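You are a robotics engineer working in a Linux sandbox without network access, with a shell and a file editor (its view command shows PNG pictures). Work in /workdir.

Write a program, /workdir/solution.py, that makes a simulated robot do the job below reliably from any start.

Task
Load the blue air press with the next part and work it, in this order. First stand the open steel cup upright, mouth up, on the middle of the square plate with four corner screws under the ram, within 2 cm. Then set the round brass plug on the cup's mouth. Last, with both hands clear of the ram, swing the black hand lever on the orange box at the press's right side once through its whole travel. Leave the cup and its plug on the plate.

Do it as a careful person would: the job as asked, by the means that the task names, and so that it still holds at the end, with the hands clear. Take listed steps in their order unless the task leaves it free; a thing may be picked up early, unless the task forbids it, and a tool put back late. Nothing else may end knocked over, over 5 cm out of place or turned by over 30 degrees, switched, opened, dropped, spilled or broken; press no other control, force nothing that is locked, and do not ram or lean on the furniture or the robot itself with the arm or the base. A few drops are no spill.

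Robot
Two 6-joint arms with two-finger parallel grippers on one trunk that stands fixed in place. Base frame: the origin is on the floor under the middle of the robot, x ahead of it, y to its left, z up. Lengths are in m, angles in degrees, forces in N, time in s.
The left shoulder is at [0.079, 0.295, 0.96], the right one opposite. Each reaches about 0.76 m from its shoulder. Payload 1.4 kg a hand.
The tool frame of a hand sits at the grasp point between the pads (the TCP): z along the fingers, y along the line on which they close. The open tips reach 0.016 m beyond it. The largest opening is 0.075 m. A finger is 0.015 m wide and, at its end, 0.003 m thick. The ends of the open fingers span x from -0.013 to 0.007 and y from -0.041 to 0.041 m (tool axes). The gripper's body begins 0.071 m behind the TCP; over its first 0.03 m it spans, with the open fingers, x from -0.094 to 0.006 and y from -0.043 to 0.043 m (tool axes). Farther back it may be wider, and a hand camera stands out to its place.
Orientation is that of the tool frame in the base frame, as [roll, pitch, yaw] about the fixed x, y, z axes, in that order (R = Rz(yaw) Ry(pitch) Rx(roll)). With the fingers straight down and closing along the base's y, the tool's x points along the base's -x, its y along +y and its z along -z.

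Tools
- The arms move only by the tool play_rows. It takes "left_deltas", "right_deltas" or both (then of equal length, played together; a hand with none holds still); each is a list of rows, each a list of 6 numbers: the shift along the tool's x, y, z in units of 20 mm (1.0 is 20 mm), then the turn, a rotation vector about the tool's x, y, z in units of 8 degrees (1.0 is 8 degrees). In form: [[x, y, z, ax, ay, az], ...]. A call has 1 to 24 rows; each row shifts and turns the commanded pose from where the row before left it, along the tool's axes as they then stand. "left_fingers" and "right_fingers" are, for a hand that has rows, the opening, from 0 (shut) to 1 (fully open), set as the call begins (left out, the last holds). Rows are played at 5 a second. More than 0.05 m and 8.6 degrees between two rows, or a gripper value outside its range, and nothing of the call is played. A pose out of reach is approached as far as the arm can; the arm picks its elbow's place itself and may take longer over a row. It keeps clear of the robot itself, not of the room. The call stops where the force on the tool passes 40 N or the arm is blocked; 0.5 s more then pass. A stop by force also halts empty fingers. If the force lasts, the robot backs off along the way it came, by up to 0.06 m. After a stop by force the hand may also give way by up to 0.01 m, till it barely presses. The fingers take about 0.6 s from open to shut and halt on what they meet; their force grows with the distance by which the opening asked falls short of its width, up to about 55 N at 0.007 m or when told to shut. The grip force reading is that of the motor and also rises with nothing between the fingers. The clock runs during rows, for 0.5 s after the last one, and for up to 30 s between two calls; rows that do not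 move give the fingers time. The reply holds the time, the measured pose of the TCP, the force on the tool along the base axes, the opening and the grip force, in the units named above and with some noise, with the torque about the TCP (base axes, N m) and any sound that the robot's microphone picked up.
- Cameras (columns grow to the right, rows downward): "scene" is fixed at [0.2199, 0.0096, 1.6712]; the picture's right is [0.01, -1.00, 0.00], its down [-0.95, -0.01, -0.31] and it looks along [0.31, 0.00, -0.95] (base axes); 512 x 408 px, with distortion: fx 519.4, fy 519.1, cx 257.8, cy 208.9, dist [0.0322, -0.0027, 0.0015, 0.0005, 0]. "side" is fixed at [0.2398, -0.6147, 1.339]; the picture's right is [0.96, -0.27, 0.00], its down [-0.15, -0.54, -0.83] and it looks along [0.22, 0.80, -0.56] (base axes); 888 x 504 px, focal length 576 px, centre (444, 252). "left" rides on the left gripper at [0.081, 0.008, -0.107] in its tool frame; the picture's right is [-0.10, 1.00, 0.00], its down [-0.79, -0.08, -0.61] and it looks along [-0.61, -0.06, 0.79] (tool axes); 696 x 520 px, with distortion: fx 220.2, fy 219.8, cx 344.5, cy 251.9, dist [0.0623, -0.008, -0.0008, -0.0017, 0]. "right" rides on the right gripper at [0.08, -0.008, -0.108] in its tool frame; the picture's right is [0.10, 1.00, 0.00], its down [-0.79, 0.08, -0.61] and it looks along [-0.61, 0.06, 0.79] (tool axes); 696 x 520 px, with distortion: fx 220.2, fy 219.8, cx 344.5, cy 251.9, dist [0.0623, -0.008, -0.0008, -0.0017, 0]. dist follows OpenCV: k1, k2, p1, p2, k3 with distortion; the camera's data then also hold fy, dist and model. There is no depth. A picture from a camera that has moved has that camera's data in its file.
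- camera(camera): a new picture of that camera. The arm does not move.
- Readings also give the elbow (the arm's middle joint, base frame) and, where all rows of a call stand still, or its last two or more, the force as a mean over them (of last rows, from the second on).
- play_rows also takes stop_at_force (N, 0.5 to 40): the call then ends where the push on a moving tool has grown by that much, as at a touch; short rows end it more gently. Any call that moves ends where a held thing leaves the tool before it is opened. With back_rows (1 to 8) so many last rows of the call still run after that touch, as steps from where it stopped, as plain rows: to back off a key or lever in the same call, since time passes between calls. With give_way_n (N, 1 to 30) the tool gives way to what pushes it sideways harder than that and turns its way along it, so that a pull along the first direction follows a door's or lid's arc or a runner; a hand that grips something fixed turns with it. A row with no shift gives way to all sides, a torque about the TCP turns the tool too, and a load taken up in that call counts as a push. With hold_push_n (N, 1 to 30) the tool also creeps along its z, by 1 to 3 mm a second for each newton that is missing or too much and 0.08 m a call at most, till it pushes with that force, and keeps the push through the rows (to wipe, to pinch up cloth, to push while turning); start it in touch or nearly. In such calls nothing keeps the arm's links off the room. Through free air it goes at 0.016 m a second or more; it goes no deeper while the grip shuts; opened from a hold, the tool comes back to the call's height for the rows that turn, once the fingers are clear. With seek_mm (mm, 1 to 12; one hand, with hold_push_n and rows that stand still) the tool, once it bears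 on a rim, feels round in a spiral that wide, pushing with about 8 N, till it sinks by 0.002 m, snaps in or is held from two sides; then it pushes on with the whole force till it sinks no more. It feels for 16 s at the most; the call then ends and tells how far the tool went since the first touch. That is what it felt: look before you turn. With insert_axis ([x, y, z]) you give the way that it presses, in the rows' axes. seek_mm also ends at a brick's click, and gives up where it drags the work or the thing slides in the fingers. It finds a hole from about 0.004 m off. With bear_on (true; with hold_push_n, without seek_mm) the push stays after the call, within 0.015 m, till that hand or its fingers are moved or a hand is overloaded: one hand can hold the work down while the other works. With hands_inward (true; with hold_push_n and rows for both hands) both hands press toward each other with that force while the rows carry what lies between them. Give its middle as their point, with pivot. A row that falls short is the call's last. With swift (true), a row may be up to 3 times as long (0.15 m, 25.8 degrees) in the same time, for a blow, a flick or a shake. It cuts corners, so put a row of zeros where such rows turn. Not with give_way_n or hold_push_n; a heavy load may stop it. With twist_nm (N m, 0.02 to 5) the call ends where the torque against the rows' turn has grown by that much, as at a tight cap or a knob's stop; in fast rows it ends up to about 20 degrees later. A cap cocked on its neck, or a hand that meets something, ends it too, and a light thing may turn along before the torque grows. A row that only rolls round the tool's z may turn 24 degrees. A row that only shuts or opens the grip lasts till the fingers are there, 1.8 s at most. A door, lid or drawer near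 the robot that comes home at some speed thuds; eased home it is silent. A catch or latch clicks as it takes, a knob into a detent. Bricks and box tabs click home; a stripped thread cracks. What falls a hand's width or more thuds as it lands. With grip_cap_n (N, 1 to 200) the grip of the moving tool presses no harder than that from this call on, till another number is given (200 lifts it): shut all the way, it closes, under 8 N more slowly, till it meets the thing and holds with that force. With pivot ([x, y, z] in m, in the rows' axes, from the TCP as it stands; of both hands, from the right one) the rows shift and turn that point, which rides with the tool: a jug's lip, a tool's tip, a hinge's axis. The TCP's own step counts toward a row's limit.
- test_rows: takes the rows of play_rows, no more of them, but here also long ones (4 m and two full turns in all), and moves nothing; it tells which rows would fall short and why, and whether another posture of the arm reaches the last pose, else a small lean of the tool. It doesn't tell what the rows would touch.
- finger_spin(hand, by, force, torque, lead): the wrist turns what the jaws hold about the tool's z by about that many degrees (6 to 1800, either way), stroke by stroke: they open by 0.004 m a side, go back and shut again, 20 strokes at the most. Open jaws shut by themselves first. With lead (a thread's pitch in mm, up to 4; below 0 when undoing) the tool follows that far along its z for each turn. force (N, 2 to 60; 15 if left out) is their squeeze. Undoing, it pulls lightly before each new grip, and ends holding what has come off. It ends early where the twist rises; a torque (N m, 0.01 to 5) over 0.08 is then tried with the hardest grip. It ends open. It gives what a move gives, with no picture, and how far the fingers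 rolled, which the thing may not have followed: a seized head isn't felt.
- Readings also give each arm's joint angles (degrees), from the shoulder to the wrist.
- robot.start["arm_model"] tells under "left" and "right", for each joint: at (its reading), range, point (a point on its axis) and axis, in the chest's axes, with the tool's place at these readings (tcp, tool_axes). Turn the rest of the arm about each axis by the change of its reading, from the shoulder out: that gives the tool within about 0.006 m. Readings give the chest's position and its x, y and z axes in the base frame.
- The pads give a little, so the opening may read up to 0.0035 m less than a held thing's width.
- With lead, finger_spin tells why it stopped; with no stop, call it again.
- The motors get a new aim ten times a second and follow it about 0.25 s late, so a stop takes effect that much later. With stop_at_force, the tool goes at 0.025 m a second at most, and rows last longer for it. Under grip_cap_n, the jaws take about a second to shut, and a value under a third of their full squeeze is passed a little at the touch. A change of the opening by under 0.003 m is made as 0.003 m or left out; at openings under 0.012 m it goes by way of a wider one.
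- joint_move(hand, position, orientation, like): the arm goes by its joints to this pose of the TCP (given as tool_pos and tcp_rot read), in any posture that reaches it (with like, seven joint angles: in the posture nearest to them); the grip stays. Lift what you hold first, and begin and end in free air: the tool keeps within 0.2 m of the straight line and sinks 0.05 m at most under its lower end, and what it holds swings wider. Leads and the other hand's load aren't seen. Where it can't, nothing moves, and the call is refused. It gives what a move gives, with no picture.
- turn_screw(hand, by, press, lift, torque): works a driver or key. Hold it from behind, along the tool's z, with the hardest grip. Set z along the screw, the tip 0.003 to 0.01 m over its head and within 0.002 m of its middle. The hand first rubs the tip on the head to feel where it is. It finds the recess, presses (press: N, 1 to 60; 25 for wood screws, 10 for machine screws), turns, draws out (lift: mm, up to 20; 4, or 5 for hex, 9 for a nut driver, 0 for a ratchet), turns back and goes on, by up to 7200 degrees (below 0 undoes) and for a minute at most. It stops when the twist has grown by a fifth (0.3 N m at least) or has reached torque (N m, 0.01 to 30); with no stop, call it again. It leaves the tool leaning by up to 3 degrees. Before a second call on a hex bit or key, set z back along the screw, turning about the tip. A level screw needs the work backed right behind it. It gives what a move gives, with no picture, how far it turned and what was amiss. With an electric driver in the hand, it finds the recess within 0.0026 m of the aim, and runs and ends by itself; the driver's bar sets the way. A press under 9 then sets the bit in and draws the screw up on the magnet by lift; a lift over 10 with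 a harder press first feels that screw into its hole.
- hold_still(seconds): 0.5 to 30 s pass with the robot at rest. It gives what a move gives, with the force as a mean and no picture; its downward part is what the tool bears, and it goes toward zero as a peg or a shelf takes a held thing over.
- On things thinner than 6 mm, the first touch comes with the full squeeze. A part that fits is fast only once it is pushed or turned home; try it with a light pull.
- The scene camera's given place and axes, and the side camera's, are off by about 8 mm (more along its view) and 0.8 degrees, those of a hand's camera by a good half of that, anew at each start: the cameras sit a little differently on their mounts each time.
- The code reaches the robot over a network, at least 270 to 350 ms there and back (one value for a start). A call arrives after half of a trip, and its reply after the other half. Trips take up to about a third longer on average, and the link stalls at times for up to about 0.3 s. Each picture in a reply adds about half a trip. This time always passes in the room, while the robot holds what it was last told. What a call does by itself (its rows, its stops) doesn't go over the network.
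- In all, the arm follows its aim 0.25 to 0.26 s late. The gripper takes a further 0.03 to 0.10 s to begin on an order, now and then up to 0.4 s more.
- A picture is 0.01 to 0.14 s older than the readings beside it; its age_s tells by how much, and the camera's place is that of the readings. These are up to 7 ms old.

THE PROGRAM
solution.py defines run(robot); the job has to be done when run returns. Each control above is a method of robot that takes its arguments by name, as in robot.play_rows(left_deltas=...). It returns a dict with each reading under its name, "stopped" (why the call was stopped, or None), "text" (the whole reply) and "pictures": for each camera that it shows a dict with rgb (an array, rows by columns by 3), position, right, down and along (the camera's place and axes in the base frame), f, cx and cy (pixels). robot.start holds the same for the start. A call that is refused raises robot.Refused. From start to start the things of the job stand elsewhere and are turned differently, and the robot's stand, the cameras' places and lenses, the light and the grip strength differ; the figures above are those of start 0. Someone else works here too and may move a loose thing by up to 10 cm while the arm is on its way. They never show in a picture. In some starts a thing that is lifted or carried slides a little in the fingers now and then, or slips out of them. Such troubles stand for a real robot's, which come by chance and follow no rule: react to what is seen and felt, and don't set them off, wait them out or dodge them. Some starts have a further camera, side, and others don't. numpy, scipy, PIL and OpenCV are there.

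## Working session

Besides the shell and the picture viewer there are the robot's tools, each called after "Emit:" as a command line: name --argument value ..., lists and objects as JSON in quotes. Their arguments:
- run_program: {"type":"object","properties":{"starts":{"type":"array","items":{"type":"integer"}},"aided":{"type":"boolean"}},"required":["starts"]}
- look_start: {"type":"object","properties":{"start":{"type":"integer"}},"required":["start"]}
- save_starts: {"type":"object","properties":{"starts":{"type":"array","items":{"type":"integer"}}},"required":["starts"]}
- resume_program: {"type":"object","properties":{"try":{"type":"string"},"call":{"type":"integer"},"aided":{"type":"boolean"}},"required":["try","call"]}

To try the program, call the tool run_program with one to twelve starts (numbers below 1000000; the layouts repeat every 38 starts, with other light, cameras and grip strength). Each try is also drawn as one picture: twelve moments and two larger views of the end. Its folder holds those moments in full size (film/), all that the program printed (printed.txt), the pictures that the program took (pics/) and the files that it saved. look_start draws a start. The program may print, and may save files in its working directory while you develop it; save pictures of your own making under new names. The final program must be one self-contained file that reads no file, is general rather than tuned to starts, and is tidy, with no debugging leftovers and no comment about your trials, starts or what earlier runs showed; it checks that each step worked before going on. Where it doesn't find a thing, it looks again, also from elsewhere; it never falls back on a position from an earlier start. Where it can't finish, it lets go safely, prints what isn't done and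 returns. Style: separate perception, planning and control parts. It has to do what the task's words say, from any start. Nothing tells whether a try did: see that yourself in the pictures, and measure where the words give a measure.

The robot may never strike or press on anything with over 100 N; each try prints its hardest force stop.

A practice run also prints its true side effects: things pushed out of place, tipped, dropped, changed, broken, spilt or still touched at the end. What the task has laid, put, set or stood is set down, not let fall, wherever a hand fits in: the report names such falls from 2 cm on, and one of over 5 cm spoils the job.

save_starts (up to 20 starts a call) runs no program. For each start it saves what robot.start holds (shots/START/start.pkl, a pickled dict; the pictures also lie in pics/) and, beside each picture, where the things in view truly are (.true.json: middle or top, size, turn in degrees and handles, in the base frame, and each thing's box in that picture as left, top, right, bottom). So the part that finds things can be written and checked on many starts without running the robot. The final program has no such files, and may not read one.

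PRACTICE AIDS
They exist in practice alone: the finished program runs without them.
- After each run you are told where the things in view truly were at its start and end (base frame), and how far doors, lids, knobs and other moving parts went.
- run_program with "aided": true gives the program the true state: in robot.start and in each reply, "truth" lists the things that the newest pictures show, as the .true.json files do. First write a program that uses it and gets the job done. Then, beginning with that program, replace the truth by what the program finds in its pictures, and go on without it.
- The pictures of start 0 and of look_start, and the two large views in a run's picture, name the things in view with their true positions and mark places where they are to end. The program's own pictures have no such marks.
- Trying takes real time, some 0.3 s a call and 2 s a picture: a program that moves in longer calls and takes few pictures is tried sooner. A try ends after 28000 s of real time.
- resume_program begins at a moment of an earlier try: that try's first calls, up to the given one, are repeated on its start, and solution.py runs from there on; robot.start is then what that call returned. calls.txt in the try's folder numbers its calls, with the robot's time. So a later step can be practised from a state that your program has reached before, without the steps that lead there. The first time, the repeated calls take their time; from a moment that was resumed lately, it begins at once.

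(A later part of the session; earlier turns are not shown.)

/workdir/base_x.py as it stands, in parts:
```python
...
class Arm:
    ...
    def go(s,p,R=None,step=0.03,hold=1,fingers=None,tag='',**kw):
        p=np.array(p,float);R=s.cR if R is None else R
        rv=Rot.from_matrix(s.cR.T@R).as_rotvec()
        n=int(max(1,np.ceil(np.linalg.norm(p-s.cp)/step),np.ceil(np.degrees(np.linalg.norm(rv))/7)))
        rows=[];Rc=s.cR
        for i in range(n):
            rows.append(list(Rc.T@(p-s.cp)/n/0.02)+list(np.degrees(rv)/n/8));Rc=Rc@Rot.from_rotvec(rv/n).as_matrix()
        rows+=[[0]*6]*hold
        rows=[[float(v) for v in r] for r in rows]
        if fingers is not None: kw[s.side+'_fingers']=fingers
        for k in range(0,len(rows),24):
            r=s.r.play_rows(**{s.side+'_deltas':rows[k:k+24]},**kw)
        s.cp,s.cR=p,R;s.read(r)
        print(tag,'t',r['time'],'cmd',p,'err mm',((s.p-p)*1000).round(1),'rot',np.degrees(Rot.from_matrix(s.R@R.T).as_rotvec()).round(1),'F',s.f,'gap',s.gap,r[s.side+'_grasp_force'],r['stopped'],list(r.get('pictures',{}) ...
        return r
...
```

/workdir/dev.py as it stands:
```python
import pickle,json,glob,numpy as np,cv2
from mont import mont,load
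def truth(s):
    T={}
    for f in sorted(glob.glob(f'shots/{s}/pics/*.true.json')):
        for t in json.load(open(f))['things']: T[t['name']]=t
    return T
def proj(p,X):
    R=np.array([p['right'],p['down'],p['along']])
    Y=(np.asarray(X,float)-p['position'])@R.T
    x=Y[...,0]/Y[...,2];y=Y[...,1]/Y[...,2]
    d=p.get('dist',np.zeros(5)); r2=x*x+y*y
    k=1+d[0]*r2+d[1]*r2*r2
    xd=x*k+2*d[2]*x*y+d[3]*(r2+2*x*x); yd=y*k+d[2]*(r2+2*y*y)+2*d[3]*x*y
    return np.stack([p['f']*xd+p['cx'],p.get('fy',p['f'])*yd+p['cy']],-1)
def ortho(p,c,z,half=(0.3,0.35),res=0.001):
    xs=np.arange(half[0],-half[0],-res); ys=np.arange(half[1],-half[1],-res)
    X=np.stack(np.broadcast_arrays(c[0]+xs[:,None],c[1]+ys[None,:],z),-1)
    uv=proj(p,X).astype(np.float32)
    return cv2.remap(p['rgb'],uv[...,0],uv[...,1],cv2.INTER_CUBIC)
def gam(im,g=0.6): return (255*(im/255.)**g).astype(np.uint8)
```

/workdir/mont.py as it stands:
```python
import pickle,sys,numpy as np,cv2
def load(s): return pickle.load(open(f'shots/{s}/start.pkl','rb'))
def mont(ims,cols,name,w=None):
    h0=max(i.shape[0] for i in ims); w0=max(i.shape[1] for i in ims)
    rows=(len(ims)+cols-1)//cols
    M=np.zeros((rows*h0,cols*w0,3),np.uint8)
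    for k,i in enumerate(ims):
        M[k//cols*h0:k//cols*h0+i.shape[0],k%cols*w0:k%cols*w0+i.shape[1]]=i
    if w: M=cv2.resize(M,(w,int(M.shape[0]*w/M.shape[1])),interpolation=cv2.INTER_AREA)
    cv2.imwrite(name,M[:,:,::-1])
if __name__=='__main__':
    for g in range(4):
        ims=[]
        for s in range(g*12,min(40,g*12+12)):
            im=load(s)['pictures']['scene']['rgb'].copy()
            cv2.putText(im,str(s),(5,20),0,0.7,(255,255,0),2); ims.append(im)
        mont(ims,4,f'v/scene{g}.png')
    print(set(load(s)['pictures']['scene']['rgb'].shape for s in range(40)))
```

Emit:
run_program --starts '[0]' --aided true

```text
start 0: the program ran to its end; ended at 63 s after 53 calls; force stops 0; side effects: none; picture: runs/003_start0/film.png
truly, at the start (base frame, m): steel housing middle [0.476, 0.138, 0.81], turned 150.0 degrees; press bolster top [0.61, 0.055, 0.795], turned -90.0 degrees; brass end plug middle [0.63, 0.239, 0.791], turned -90.0 degrees; press lever middle [0.529, -0.22, 0.723], turned to -25.0 degrees (shut -25.0, open 25.0)
truly, at the end (base frame, m): steel housing middle [0.476, 0.138, 0.81], turned 150.0 degrees; press bolster top [0.61, 0.055, 0.795], turned -90.0 degrees; brass end plug middle [0.63, 0.239, 0.791], turned -90.0 degrees; press lever middle [0.529, -0.22, 0.723], turned to -25.0 degrees (shut -25.0, open 25.0); small hex key middle [0.756, 0.554, 0.796], turned -30.0 degrees; medium hex key middle [0.8, 0.552, 0.809], turned -55.0 degrees; yellow key rack middle [0.803, 0.544, 0.767], turned -90.0 degrees; large hex key middle [0.843, 0.548, 0.822], turned -79.0 degrees
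truly, parts that move: press lever turns from -25 (shut) to 25 (open) degrees: -25 at the start, -25 to -25 on the way, -25 at the end
 0.1  0.6 -0.2] F [ 1.1  1.2 -2.4] gap 0.0751 0.2 None []
up t 36.3 cmd [0.4186 0.156  0.842 ] err mm [-2.2  1.5 -5.3] rot [ 0.1  0.6 -0.2] F [ 0.   0.9 -3.1] gap 0.0751 0.1 None []
dn t 37.5 cmd [0.4186 0.156  0.839 ] err mm [-2.   1.4 -2.3] rot [ 0.   0.5 -0.2] F [ 0.8  0.9 -0.8] gap 0.0751 0.0 None []
dn t 38.8 cmd [0.4186 0.156  0.836 ] err mm [0.3 0.2 1.9] rot [-0.2 -0.1 -0.2] F [-0.1  0.8  1.9] gap 0.0751 0.0 None []
dn t 40.0 cmd [0.4186 0.156  0.833 ] err mm [ 1.1 -0.2  3.8] rot [-0.3 -0.4 -0.2] F [0.6 1.8 2.1] gap 0.0751 0.2 None []
dn t 41.2 cmd [0.4186 0.156  0.83  ] err mm [ 0.8 -0.2  3.3] rot [-0.3 -0.3 -0.2] F [-0.3  0.6  3.1] gap 0.0751 0.1 None []
up t 43.0 cmd [0.4201 0.1598 0.92  ] err mm [-1.6 -0.2 -4.9] rot [0.1 0.6 0.1] F [-0.6 -0.4 -2.9] gap 0.0751 0.0 None []
pl t 45.7 cmd [0.61  0.055 0.945] err mm [0.6 0.4 4.8] rot [-0.5 -0.6  0.1] F [-8.   4.1 -2.3] gap 0.0751 0.1 None []
plug t 49.1 cmd [0.5902 0.2433 0.921 ] err mm [-1.5 -0.6 -7.2] rot [ 0.2  0.9 -0. ] F [ 5.3 -1.5  0.7] gap 0.0751 0.0 None []
plug2 t 51.2 cmd [0.5902 0.2433 0.851 ] err mm [-0.2  0.1  6.5] rot [ 0.  -0.5 -0. ] F [-0.6 -1.3  1.5] gap 0.0751 0.0 None []
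shut t 54.4 cmd [0.5902 0.2433 0.851 ] err mm [-0.3  0.3  6.3] rot [ 0.  -0.5  0.1] F [-1.1  1.   0.6] gap 0.0 38.1 None []
open t 57.1 cmd [0.5902 0.2433 0.851 ] err mm [-0.4  0.3  6.2] rot [ 0.  -0.5  0.1] F [-1.1  0.6  0.9] gap 0.0744 0.0 None []
time: 57.1
left_tool_pos: [0.5898, 0.2436, 0.8572]
left_tcp_rot: [179.9, 45.5, 173.9]
left_ft_force: [-1.1, 0.6, 0.9]
left_mean force: [-1.25, -0.22, 1.32]
left_wrist_torque: [0.03, -0.03, 0.01]
left_finger_gap: 0.0744
left_grasp_force: 0.0
left_joint angles: [6.1, 34.8, 0.0, 97.3, 2.4, 90.1, 0.0]
left_elbow: [0.2299, 0.2819, 1.1771]
right_tool_pos: [0.2805, -0.3296, 0.999]
right_tcp_rot: [-179.9, 19.6, 179.9]
right_ft_force: [0.7, 0.5, 0.8]
right_mean force: [1.05, 0.01, 0.81]
right_wrist_torque: [-0.03, 0.01, -0.04]
right_finger_gap: 0.0751
right_grasp_force: 0.0
right_joint angles: [-8.0, -19.2, 0.0, 115.9, 63.8, 87.5, -7.5]
right_elbow: [-0.006, -0.291, 1.2091]
left joints allow a turn about the tool's z of: [120.0, -120.0]
chest position: [0.0, -0.0, 0.9599]
chest axes: [[1.0, 0.0, 0.0], [0.0, 1.0, 0.0], [0.0, 0.0, 1.0]]
lev t 59.7 cmd [ 0.431 -0.22   0.891] err mm [-2.6  0.   1.1] rot [0.1 0.2 0. ] F [-4.7 -2.  -1.9] gap 0.0751 0.1 None []
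lev2 t 62.0 cmd [ 0.481 -0.22   0.811] err mm [-3.3  0.1  1.5] rot [-0.4  0.3 -0.2] F [-3.7  0.4  1.6] gap 0.0751 0.1 None []
```

```bash
cd /workdir; ls runs/003_start0 runs/003_start0/pics; head -c 4800 runs/003_start0/printed.txt; cat > show.py <<'E'
from dev import *
import sys
run=sys.argv[1]; L=pickle.load(open(f'runs/{run}/log.pkl','rb'))
sel=sys.argv[2:]
ims=[]
for tag,c,r in L:
    if sel and not any(s==c or s==tag for s in sel): continue
    im=gam(r['pictures'][c]['rgb'],0.7).copy()
    if c in('left','right'): im=im[::-1,::-1].copy()
    cv2.putText(im,tag,(5,20),0,0.7,(255,255,0),2);ims.append(im)
mont(ims,3,'v/a.png')
E
python3 show.py 003_start0 left
```

```text
runs/003_start0:
calls.txt
film
film.png
log.pkl
pics
printed.txt
solution.py

runs/003_start0/pics:
000_left.json
000_left.png
000_right.json
000_right.png
000_scene.json
000_scene.png
000_side.json
000_side.png
006_right.json
006_right.png
007_scene.json
007_scene.png
009_left.json
009_left.png
010_scene.json
010_scene.png
011_side.json
011_side.png
014_left.json
014_left.png
017_left.json
017_left.png
019_left.json
019_left.png
020_side.json
020_side.png
046_left.json
046_left.png
047_side.json
047_side.png
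049_left.json
049_left.png
052_left.json
052_left.png
053_side.json
053_side.png
055_left.json
055_left.png
059_right.json
059_right.png
061_right.json
061_right.png
063_side.json
063_side.png
<class 'list'>
zero t 1.1 cmd [0.3345 0.2123 0.9971] err mm [0.  0.2 0. ] rot [0. 0. 0.] F [ 0.7  0.3 -0.9] gap 0.0751 0.1 None []
time: 1.1
left_tool_pos: [0.3345, 0.2125, 0.9971]
left_tcp_rot: [-179.9, 0.8, 179.9]
left_ft_force: [0.7, 0.3, -0.9]
left_mean force: [0.07, 0.03, -0.3]
left_wrist_torque: [0.01, 0.0, 0.0]
left_finger_gap: 0.0751
left_grasp_force: 0.1
left_joint angles: [15.4, 12.1, 0.0, 87.1, 80.0, 90.1, 15.3]
left_elbow: [0.1331, 0.2801, 1.2179]
right_tool_pos: [0.2654, -0.0574, 0.9966]
right_tcp_rot: [179.7, -0.2, -179.8]
right_ft_force: [0.5, 0.1, 0.4]
right_mean force: [-0.03, 0.18, 0.05]
right_wrist_torque: [0.0, 0.01, 0.01]
right_finger_gap: 0.0751
right_grasp_force: 0.0
right_joint angles: [44.0, 16.9, 0.0, 81.4, 81.7, 89.6, 43.9]
right_elbow: [0.1298, -0.233, 1.2132]
left joints allow a turn about the tool's z of: [140.0, -100.0]
chest position: [0.0, -0.0, 0.9599]
chest axes: [[1.0, 0.0, 0.0], [0.0, 1.0, 0.0], [0.0, 0.0, 1.0]]
zero t 2.3 cmd [0.3345 0.2123 0.9971] err mm [0.  0.2 0. ] rot [0. 0. 0.] F [-0.3 -1.  -0.1] gap 0.0751 0.0 None []
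zero t 3.5 cmd [0.3345 0.2123 0.9971] err mm [0.  0.2 0. ] rot [0. 0. 0.] F [-0.2  0.2 -0.9] gap 0.0751 0.0 None []
park t 6.5 cmd [ 0.28 -0.33  1.  ] err mm [ 1.4  0.4 -0.7] rot [-0.2  0.4 -0.2] F [1.2 0.6 1.3] gap 0.0751 0.0 None []
survey t 9.9 cmd [0.38 0.2  1.  ] err mm [0.9 0.7 0.4] rot [0.2 0.6 0.8] F [ 3.  -1.1  1.3] gap 0.0751 0.1 None []
zero t 12.6 cmd [0.38 0.2  1.  ] err mm [0.8 0.7 0.3] rot [0.2 0.7 0.8] F [ 2.8 -1.2  1. ] gap 0.0751 0.0 None []
pre1 t 14.4 cmd [0.4015 0.167  0.91  ] err mm [0.7 1.9 3.9] rot [-0.2 -0.2  0.3] F [-0.1  0.2  2.1] gap 0.0751 0.1 None []
pre2 t 16.2 cmd [0.4201 0.1598 0.86  ] err mm [1.  0.2 5.2] rot [-0.3 -0.4  0.1] F [0.2 1.  2.3] gap 0.0751 0.0 None []
pre3 t 18.1 cmd [0.4201 0.1598 0.83  ] err mm [1.6 0.2 4.7] rot [-0.3 -0.3  0.1] F [-0.8  0.6  1.8] gap 0.0751 0.1 None []
lat+ t 20.2 cmd [0.4208 0.1616 0.83  ] err mm [ 0.6 -0.   3.9] rot [-0.2 -0.1  0.3] F [-1.5  0.   2.3] gap 0.0751 0.0 None []
lat+ t 21.5 cmd [0.4215 0.1635 0.83  ] err mm [-0.  -1.3  3.8] rot [-0.2 -0.1  0.3] F [ 0.3 -0.4  1.2] gap 0.0751 0.1 None []
lat+ t 22.7 cmd [0.4223 0.1654 0.83  ] err mm [-0.1 -1.3  3.9] rot [-0.2 -0.1  0.6] F [-0.4 -0.2  2.4] gap 0.0751 0.0 None []
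lat+ t 23.9 cmd [0.423  0.1672 0.83  ] err mm [ 0.4 -1.2  3.1] rot [-0.3 -0.2  0.4] F [-0.1 -1.2  1.8] gap 0.0751 0.1 None []
lat- t 25.2 cmd [0.4223 0.1654 0.83  ] err mm [ 0.7 -0.3  3. ] rot [-0.3 -0.2  0.3] F [-0.4  0.7  1.4] gap 0.0751 0.1 None []
lat- t 26.4 cmd [0.4215 0.1635 0.83  ] err mm [0.8 0.2 2.9] rot [-0.3 -0.2  0.1] F [1.1 0.5 2.5] gap 0.0751 0.1 None []
lat- t 27.6 cmd [0.4208 0.1616 0.83  ] err mm [1.  1.1 2.9] rot [-0.3 -0.2 -0. ] F [0.8 0.8 1.7] gap 0.0751 0.0 None []
lat- t 28.9 cmd [0.4201 0.1598 0.83  ] err mm [0.8 0.5 2.9] rot [-0.2 -0.1 -0.2] F [1.1 0.2 2. ] gap 0.0751 0.1 None []
lat- t 30.1 cmd [0.4194 0.1579 0.83  ] err mm [0.7 0.6 2.3] rot [-0.2 -0.1 -0.2] F [0.3 1.1 2. ] gap 0.0751 0.1 None []
lat- t 31.3 cmd [0.4186 0.156  0.83  ] err mm [1.  1.6 2.6] rot [-0.2 -0.1 -0.2] F [ 1.5 -0.5  1.9] gap 0.0751 0.1 None []
up t 32.5 cmd [0.4186 0.156  0.833 ] err mm [ 0.6  0.6 -0.3] rot [-0.2 -0.1 -0.2] F [ 0.3  0.  -0.6] gap 0.0751 0.1 None []
up t 33.8 cmd [0.4186 0.156  0.836 ] err mm [-1.4  0.7 -4.2] rot [ 0.   0.4 -0.2] F [ 1.5  0.9 -2.1] gap 0.0751 0.1 None []
up t 35.1 cmd [0.4186 0.156  0.839 ] err mm [-2.3  1.3 -5.7] rot [ 0.1  0.6 -0.2] F [ 1.1  1.2 -2.4] gap 0.0751 0.2 None []
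up t 36.3 cmd [0.4186 0.156  0.842 ] err mm [-2.2  1.5 -5.3] rot [ 0.1  0.6 -0.2] F [ 0.   0.9 -3.1] gap 0.0751 0.1 None []
dn t 37.5 cmd [0.4186 0.156  0.839 ] err mm [-2.   1.4 -2.3] rot [ 0.   0.5 -0.2] F [ 0.8  0.9 -0.8] gap 0.0751 0.0 None []
dn t 38.8 cmd [0.4186 0.156  0.836 ] err mm [0.3 0.2 1.9] rot [-0.2 -0.1 -0.2] F [-0.1  0.8  1.9] gap 0.0751 0.0 None []
dn t 40.0 cmd [0.4186 0.156  0.833 ] err mm [ 1.1 -0.2  3.8] rot [-0.3 -0.4 -0.2] F [0.6 1.8 2.1] gap 0.0751 0.2 None []
dn t 41.2 cmd [0.4186 0.156  0.83  ] err mm [ 0.8 -0.2  3.3] rot [-0.3 -0.3 -0.2] F [-0.3  0.6  3.1] gap 0.0751 0.1 None []
up t 43.0 cmd [0.4201 0.1598 0.92  ] err mm [-1.6 -0.2 -4.9] rot [0.1 0.6 0.1] F [-0.6 -0.4 -2.9] gap 0.0751 0.0 None []
pl t 45.7 cmd [0.61  0.055 0.945] err mm [0.6 0.4 4.8] rot [-0.5 -0.6  0.1] F [-8.   4.1 -2.3] gap 0.0751 0.1 None []
plug t 49.1 cmd [0.5902 0.2433 0.921 ] err mm [-1.5 -0.6 -7.2] rot [ 0.2  0.9 -0. ] F [ 5.3 -1.5  0.7] gap 0.0751 0.0 None []
plug2 t 51.2 cmd [0.5902 0.2433 0.851 ] err mm [-0.2  0.1  6.5] rot [ 0.  -0.5 -0. ] F [-0.6 -1.3  1.5] gap 0.0751 0.0 None []
shut t 54.4 cmd [0.5902 0.2433 0.851 ] err mm [-0.3  0.3  6.3] rot [ 0.  -0.5  0.1] F [-1.1  1.   0.6] gap 0.0 38.1 None []
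open t 57.1 cmd [0.5902 0.2433 0.851 ] err mm [-0.4  0.3
```

View /workdir/v/a.png

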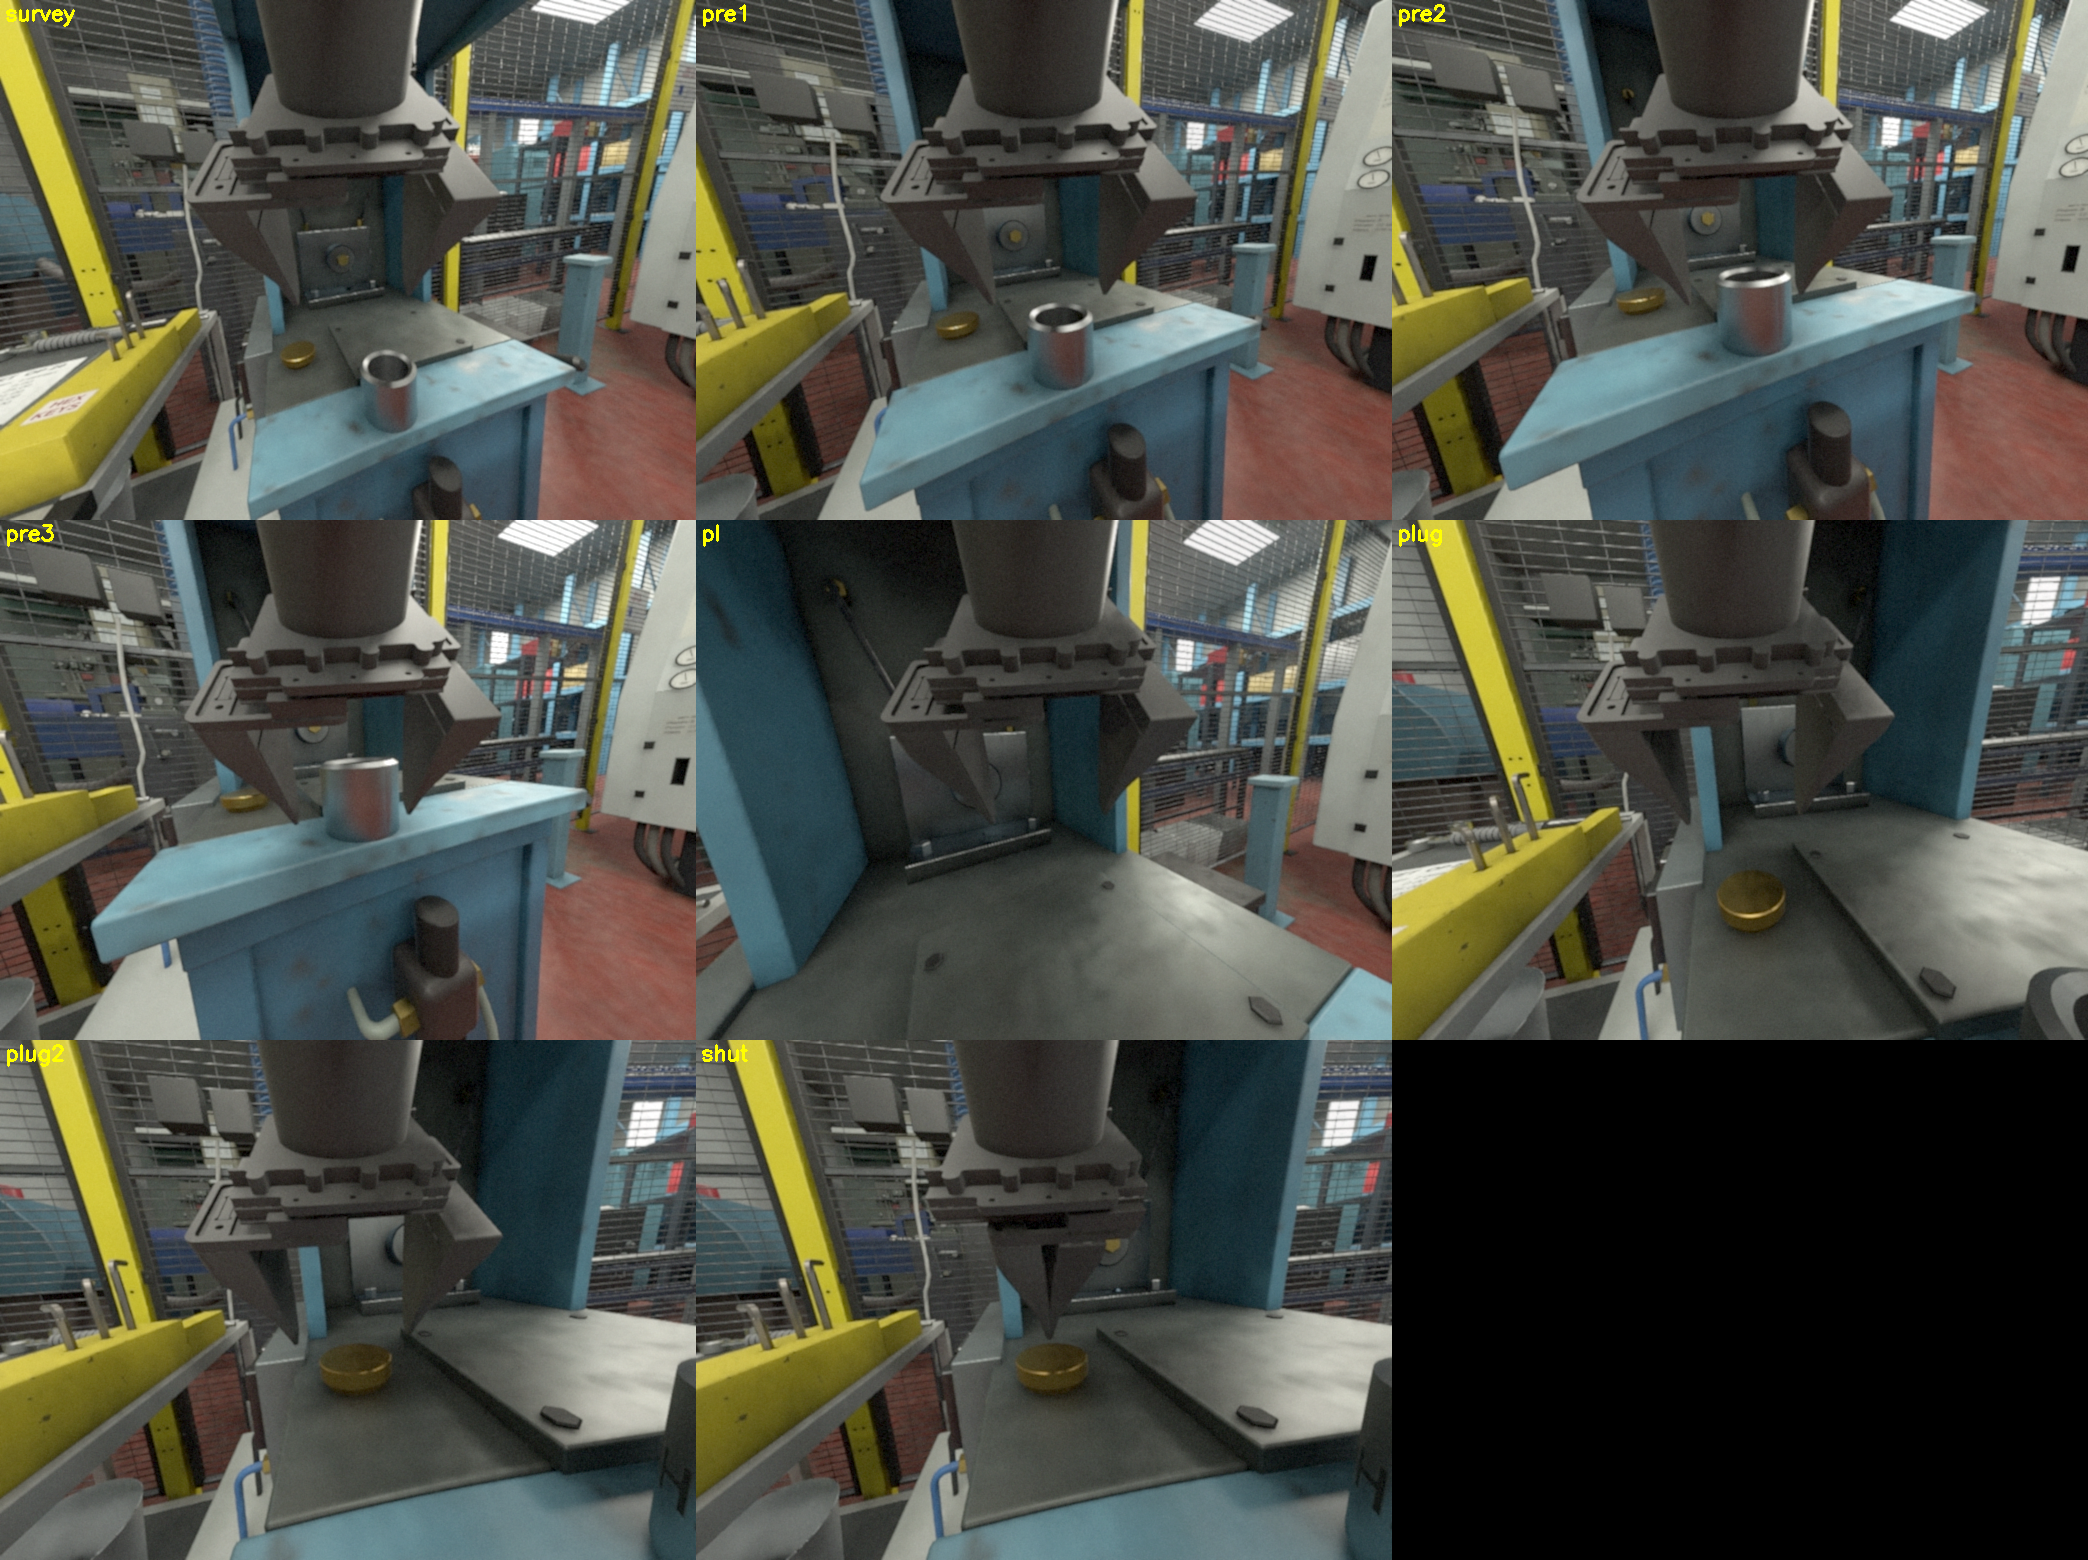

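```bash
cd /workdir; python3 show.py 003_start0 right lev2 scene
```

```text
(no output)
```

View /workdir/v/a.png

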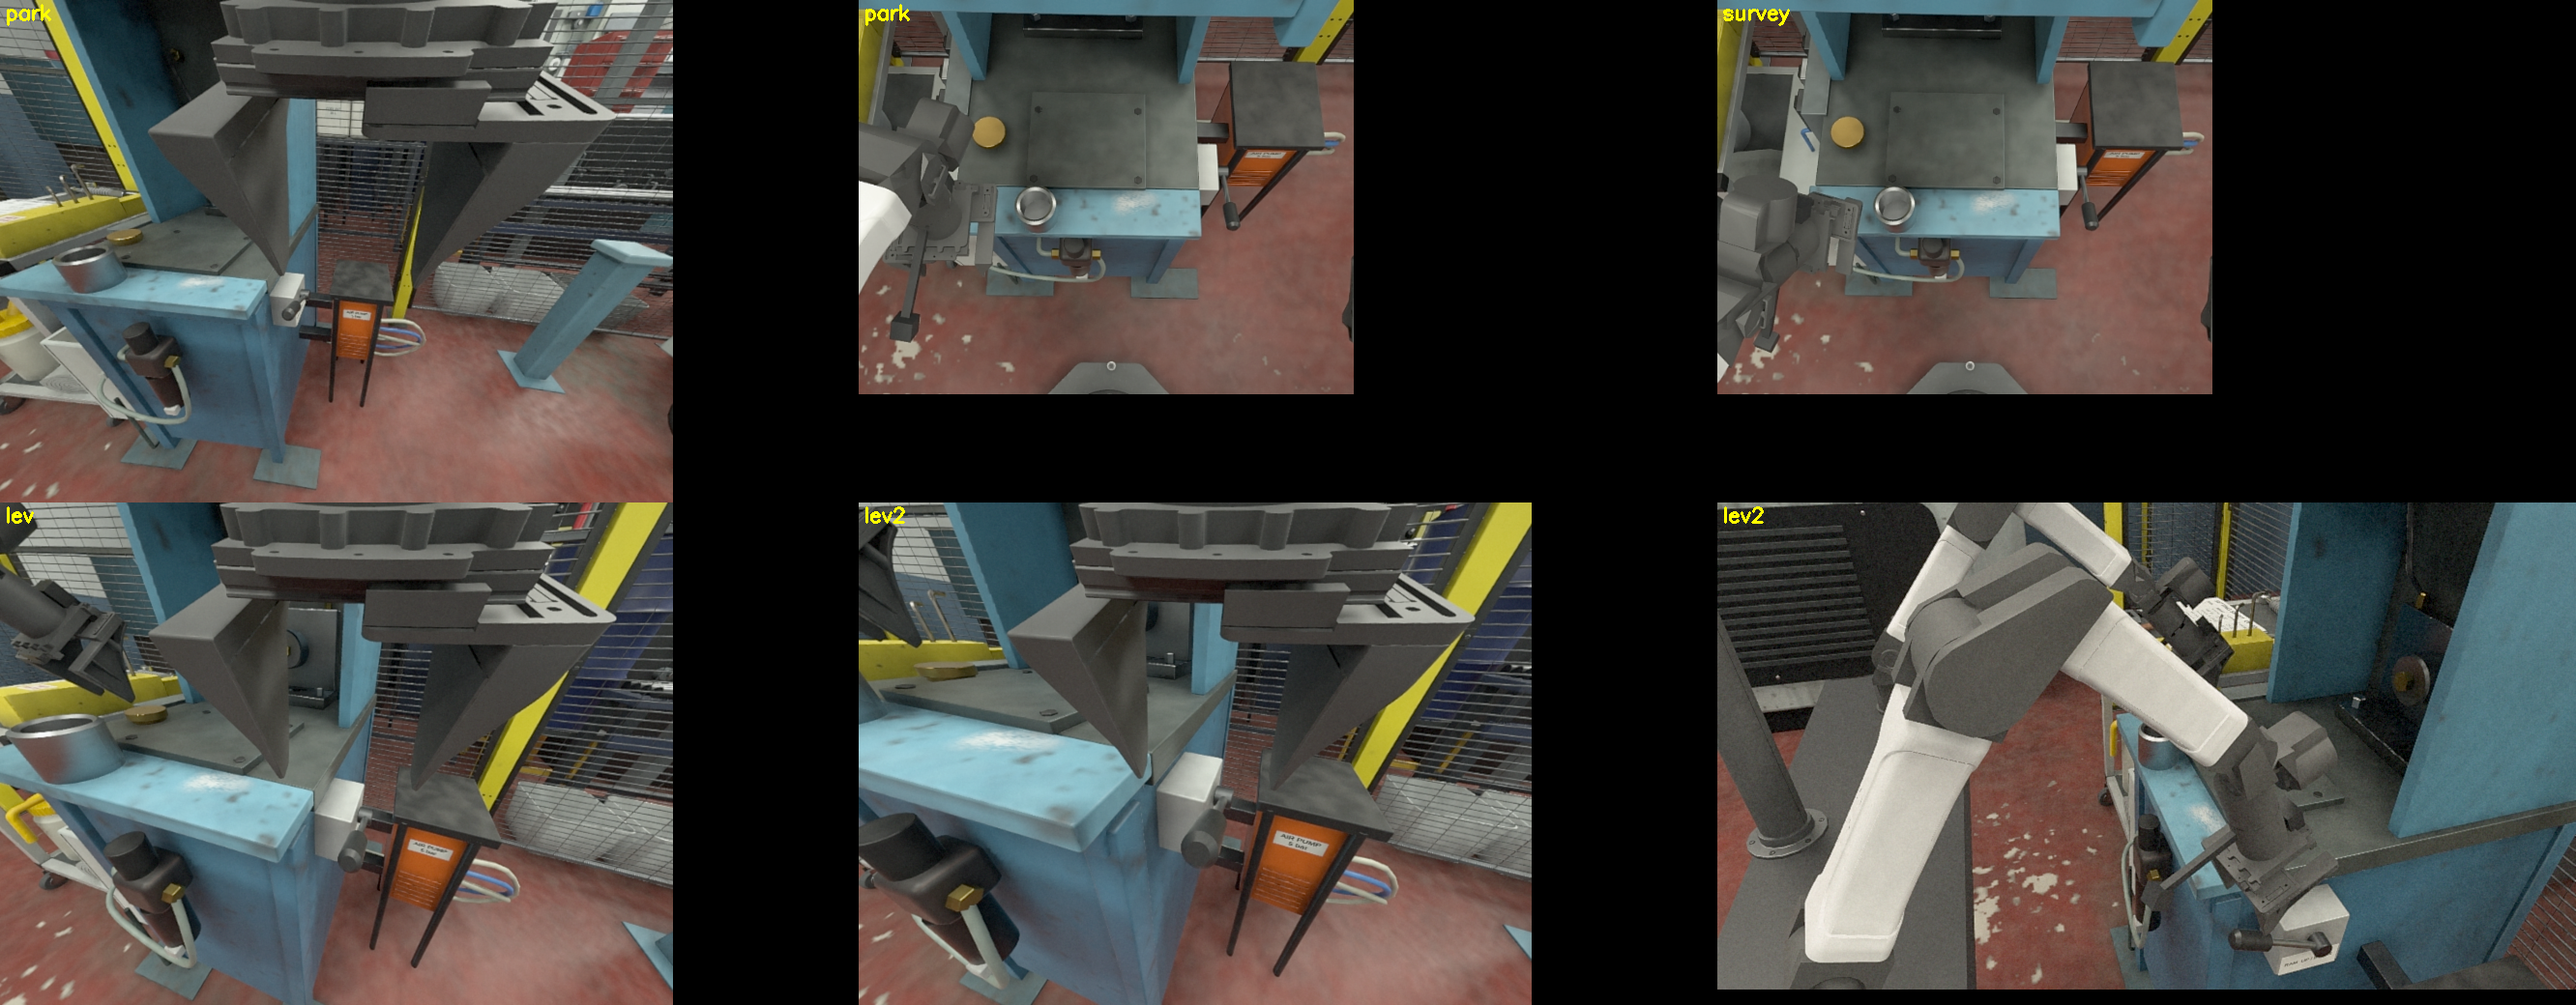

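```bash
cd /workdir; python3 -c "
from dev import *
from scipy.spatial.transform import Rotation as Rot
ims=[]
for c in ['left','right']:
  for s in range(0,8):
    st=load(s);p=st['pictures'][c]
    R=Rot.from_euler('xyz',st[c+'_tcp_rot'],degrees=True).as_matrix();t=np.array(st[c+'_tool_pos'])
    im=gam(p['rgb'],0.7).copy()
    for X in [(0.007,0.0375,0.016),(0.007,-0.0375,0.016),(0.006,0.043,-0.071),(0.006,-0.043,-0.071)]:
        cv2.circle(im,tuple(int(v) for v in proj(p,t+R@X).round()),3,(255,0,0),-1)
    print(c,s,(R.T@(p['position']-t)).round(4),(R.T@p['along']).round(3),p['f'],p['cx'],p['cy'],p['rgb'].shape)
    im=im[::-1,::-1].copy()
    cv2.putText(im,c+str(s),(5,20),0,0.7,(255,255,0),2);ims.append(im[:400])
mont(ims,4,'v/a.png',2000)
"
```

```text
left 0 [ 0.0811  0.0082 -0.1073] [-0.609 -0.062  0.791] 220.2 344.5 251.9 (520, 696, 3)
left 1 [ 0.0796  0.0081 -0.1085] [-0.609 -0.059  0.791] 220.2 344.5 251.9 (520, 696, 3)
left 2 [ 0.0793  0.0073 -0.1084] [-0.608 -0.061  0.792] 220.2 344.5 251.9 (520, 696, 3)
left 3 [ 0.0795  0.0076 -0.1085] [-0.607 -0.059  0.792] 220.2 344.5 251.9 (520, 696, 3)
left 4 [ 0.0798  0.0084 -0.1084] [-0.609 -0.061  0.791] 220.2 344.5 251.9 (520, 696, 3)
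left 5 [ 0.0792  0.0082 -0.1087] [-0.609 -0.059  0.791] 220.2 344.5 251.9 (520, 696, 3)
left 6 [ 0.0793  0.0076 -0.1085] [-0.61 -0.06  0.79] 220.2 344.5 251.9 (520, 696, 3)
left 7 [ 0.0794  0.0078 -0.1083] [-0.609 -0.061  0.791] 220.2 344.5 251.9 (520, 696, 3)
right 0 [ 0.0795 -0.0069 -0.1075] [-0.609  0.058  0.791] 220.2 344.5 251.9 (520, 696, 3)
right 1 [ 0.0786 -0.0076 -0.1074] [-0.609  0.06   0.791] 220.2 344.5 251.9 (520, 696, 3)
right 2 [ 0.0797 -0.009  -0.1074] [-0.608  0.058  0.792] 220.2 344.5 251.9 (520, 696, 3)
right 3 [ 0.0792 -0.009  -0.1077] [-0.607  0.06   0.793] 220.2 344.5 251.9 (520, 696, 3)
right 4 [ 0.0792 -0.007  -0.1074] [-0.609  0.058  0.791] 220.2 344.5 251.9 (520, 696, 3)
right 5 [ 0.0787 -0.0075 -0.1073] [-0.61   0.061  0.79 ] 220.2 344.5 251.9 (520, 696, 3)
right 6 [ 0.0795 -0.0089 -0.1075] [-0.61  0.06  0.79] 220.2 344.5 251.9 (520, 696, 3)
right 7 [ 0.0792 -0.0085 -0.1076] [-0.609  0.058  0.791] 220.2 344.5 251.9 (520, 696, 3)
```

View /workdir/v/a.png

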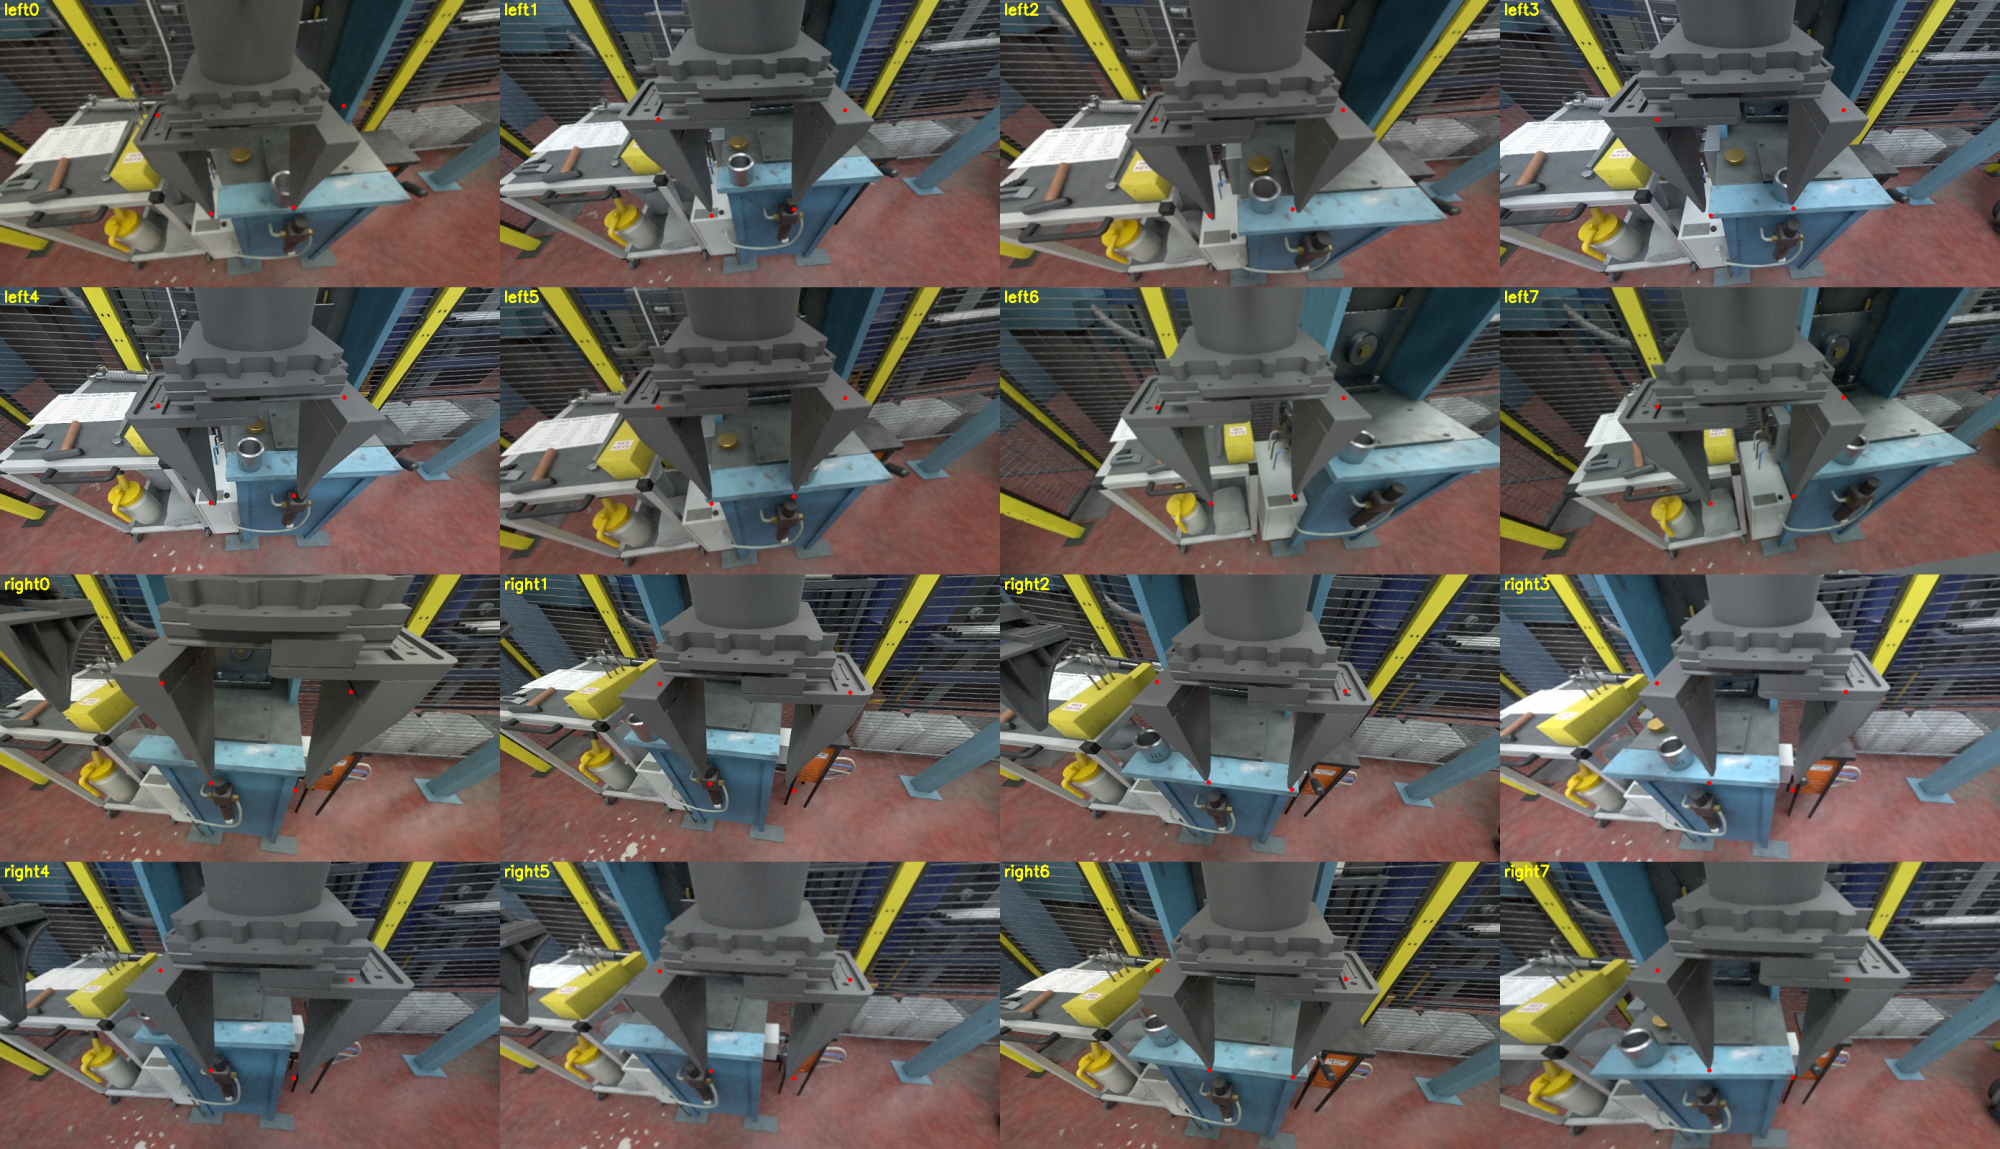

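```bash
cd /workdir; cat > core.py <<'E'
import copy
import cv2
import numpy as np
from scipy.spatial.transform import Rotation

def unit(v):
    return v / (np.linalg.norm(v, axis=-1, keepdims=True) + 1e-12)

class View:
    """A picture with its lens and with the camera's pose (R: rows right, down, along)."""
    def __init__(self, picture):
        self.rgb = np.asarray(picture["rgb"])
        self.height, self.width = self.rgb.shape[:2]
        self.focal = np.array([picture["f"], picture.get("fy", picture["f"])])
        self.centre = np.array([picture["cx"], picture["cy"]])
        self.dist = np.array(picture.get("dist", np.zeros(5)), float)
        axes = np.array([picture["right"], picture["down"], picture["along"]], float)
        self.R = Rotation.from_matrix(axes).as_matrix()
        self.position = np.array(picture["position"], float)
        self.log = np.log(cv2.GaussianBlur(self.rgb.astype(np.float32), (0, 0), 0.6) + 12)
        self.blue = self.log[..., 2] - self.log[..., 0]
        self.light = self.log.mean(axis=2)

    def at(self, R, position):
        view = copy.copy(self)
        view.R, view.position = R, position
        return view

    def nudged(self, step):
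        """Shifted by step[:3] and turned by step[3:], both in the camera's axes."""
        return self.at(Rotation.from_rotvec(step[3:]).as_matrix().T @ self.R, self.position + step[:3] @ self.R)

    def pixels(self, local):
        depth = np.maximum(local[..., 2], 1e-4)
        x, y = local[..., 0] / depth, local[..., 1] / depth
        k1, k2, p1, p2, k3 = self.dist
        r2 = np.minimum(x * x + y * y, 5.0)
        k = 1 + r2 * (k1 + r2 * (k2 + r2 * k3))
        u = x * k + 2 * p1 * np.clip(x * y, -3, 3) + p2 * (r2 + 2 * np.minimum(x * x, 5))
        v = y * k + 2 * p2 * np.clip(x * y, -3, 3) + p1 * (r2 + 2 * np.minimum(y * y, 5))
        return np.stack([u, v], -1) * self.focal + self.centre

    def local(self, points):
        return (points - self.position) @ self.R.T

    def project(self, points):
        return self.pixels(self.local(points))

    def project_nudged(self, points, steps):
        turns = Rotation.from_rotvec(steps[:, 3:]).as_matrix()
        return self.pixels((self.local(points)[None] - steps[:, None, :3]) @ turns)

    def inside(self, uv, margin=4):
        return ((uv > margin) & (uv < np.array([self.width, self.height]) - 1 - margin)).all(-1)

    def normals(self, points, tangents):
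        along = unit(self.project(points + 1e-4 * tangents) - self.project(points))
        return np.stack([-along[..., 1], along[..., 0]], -1)

def sample(image, uv):
    flat = np.clip(uv.reshape(-1, 2), -10, 5000).astype(np.float32)
    count = len(flat)
    flat = np.concatenate([flat, np.zeros((1024 - count % 1024, 2), np.float32)]).reshape(-1, 1024, 2)
    values = cv2.remap(image, flat, None, cv2.INTER_LINEAR, borderMode=cv2.BORDER_REPLICATE)
    return values.reshape((-1,) + image.shape[2:])[:count].reshape(uv.shape[:-1] + image.shape[2:])

def cast(boxes, origin, targets):
    """For rays from origin through targets: index of the first box hit (-1: none), and how far (1 = at the target)."""
    rays = targets - origin
    rays = np.where(np.abs(rays) < 1e-9, 1e-9, rays)
    t = (boxes[None] - origin[None, None, :, None]) / rays[:, None, :, None]
    near, far = t.min(3).max(2), t.max(3).min(2)
    near = np.where((near < far) & (near > 0), near, np.inf)
    first = near.min(1)
    return np.where(np.isfinite(first), near.argmin(1), -1), first
E
cat > pm.py <<'E'
from core import *
from dev import load,truth,mont,gam
import pickle
P0=dict(lx0=-.17,lx1=-.08,ly0=-.21,ly1=.25,lz0=.76,ty0=-.21,ty1=.24,tz0=.75,px0=-.085,px1=.11,py0=-.11,py1=.11,
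 cx=.14,cl0=.205,cl1=.23,cr0=-.195,cr1=-.17,cxb=0.33,sx=.07,sy=.095,sr=.007,sz=.797,vx0=-.05,vx1=.04,vy0=-.26,vy1=-.21,vz0=.64,vz1=.73,
 bx=-.13,by0=-.19,by1=.22,hx=-.1,hy0=-.23,hy1=.27,hz0=1.27,hz1=1.4)
def boxes(p):
    g=lambda *k:[p[x] if isinstance(x,str) else x for x in k]
    B=[g('lx0','lx1','ly0','ly1','lz0',.78),g('lx1',.6,'ty0','ty1','tz0',.78),g('px0','px1','py0','py1',.78,.795),
       g('cx',.6,'cl0','cl1',.78,'hz0'),g('cx',.6,'cr0','cr1',.78,'hz0'),g('vx0','vx1','vy0','vy1','vz0','vz1'),
       g('bx',.6,'by0','by1',.1,.755),g('hx',.6,'hy0','hy1','hz0','hz1'),g('cxb',.6,'cr1','cl0',.78,'hz0')]
    return np.array(B).reshape(-1,3,2),np.array([1,0,0,1,1,0,1,1,0,0],bool)
def box_edges(B,which,counts=None,step=0.012):
    P=[];T=[];I=[];cn=[]
    for i in which:
        b=B[i]
        for ax in range(3):
            o=[a for a in range(3) if a!=ax]
            for j in (0,1):
                for k in (0,1):
                    n=counts[len(cn)] if counts else max(2,int((b[ax,1]-b[ax,0])/step));cn.append(n)
                    q=np.zeros((n,3));q[:,ax]=b[ax,0]+(np.arange(n)+.5)/n*(b[ax,1]-b[ax,0]);q[:,o[0]]=b[o[0],j];q[:,o[1]]=b[o[1],k]
                    P.append(q);T.append(np.tile(np.eye(3)[ax],(n,1)));I+= [i*12+ax*4+j*2+k]*n
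    return np.concatenate(P),np.concatenate(T),np.array(I),cn
def draw(v,P,col=None,z=2,flip=False,crop=None,g=0.7):
    im=cv2.resize(gam(v.rgb,g),None,fx=z,fy=z,interpolation=cv2.INTER_CUBIC)
    uv=v.project(P)
    for i,u in enumerate(uv):
        if v.inside(u,0): cv2.circle(im,tuple(int(a) for a in ((u+.5)*z*16-8)),int(16*1.0),(255,0,0) if col is None else tuple(int(a) for a in col[i]),-1,cv2.LINE_AA,4)
    if crop: im=im[crop[1]*z:crop[3]*z,crop[0]*z:crop[2]*z]
    return im[::-1,::-1].copy() if flip else im
def pview(pic,s):
    v=View(pic);c=np.array(truth(s%38)['press bolster']['top'])*[1,1,0]
    return v.at(v.R,v.position-c)
if __name__=='__main__':
    B,bl=boxes(P0);P,T,I,cn=box_edges(B,range(9))
    ims=[]
    for s,c in [(2,'scene'),(24,'scene'),(12,'side'),(16,'scene')]:
        v=pview(load(s)['pictures'][c],s)
        _,t=cast(B,v.position,P);ok=t>0.995
        ims.append(draw(v,P[ok],z=2,crop=(376,96,888,504) if c=='side' else None))
    mont(ims,2,'v/a.png')
E
python3 pm.py
```

```text
(no output)
```

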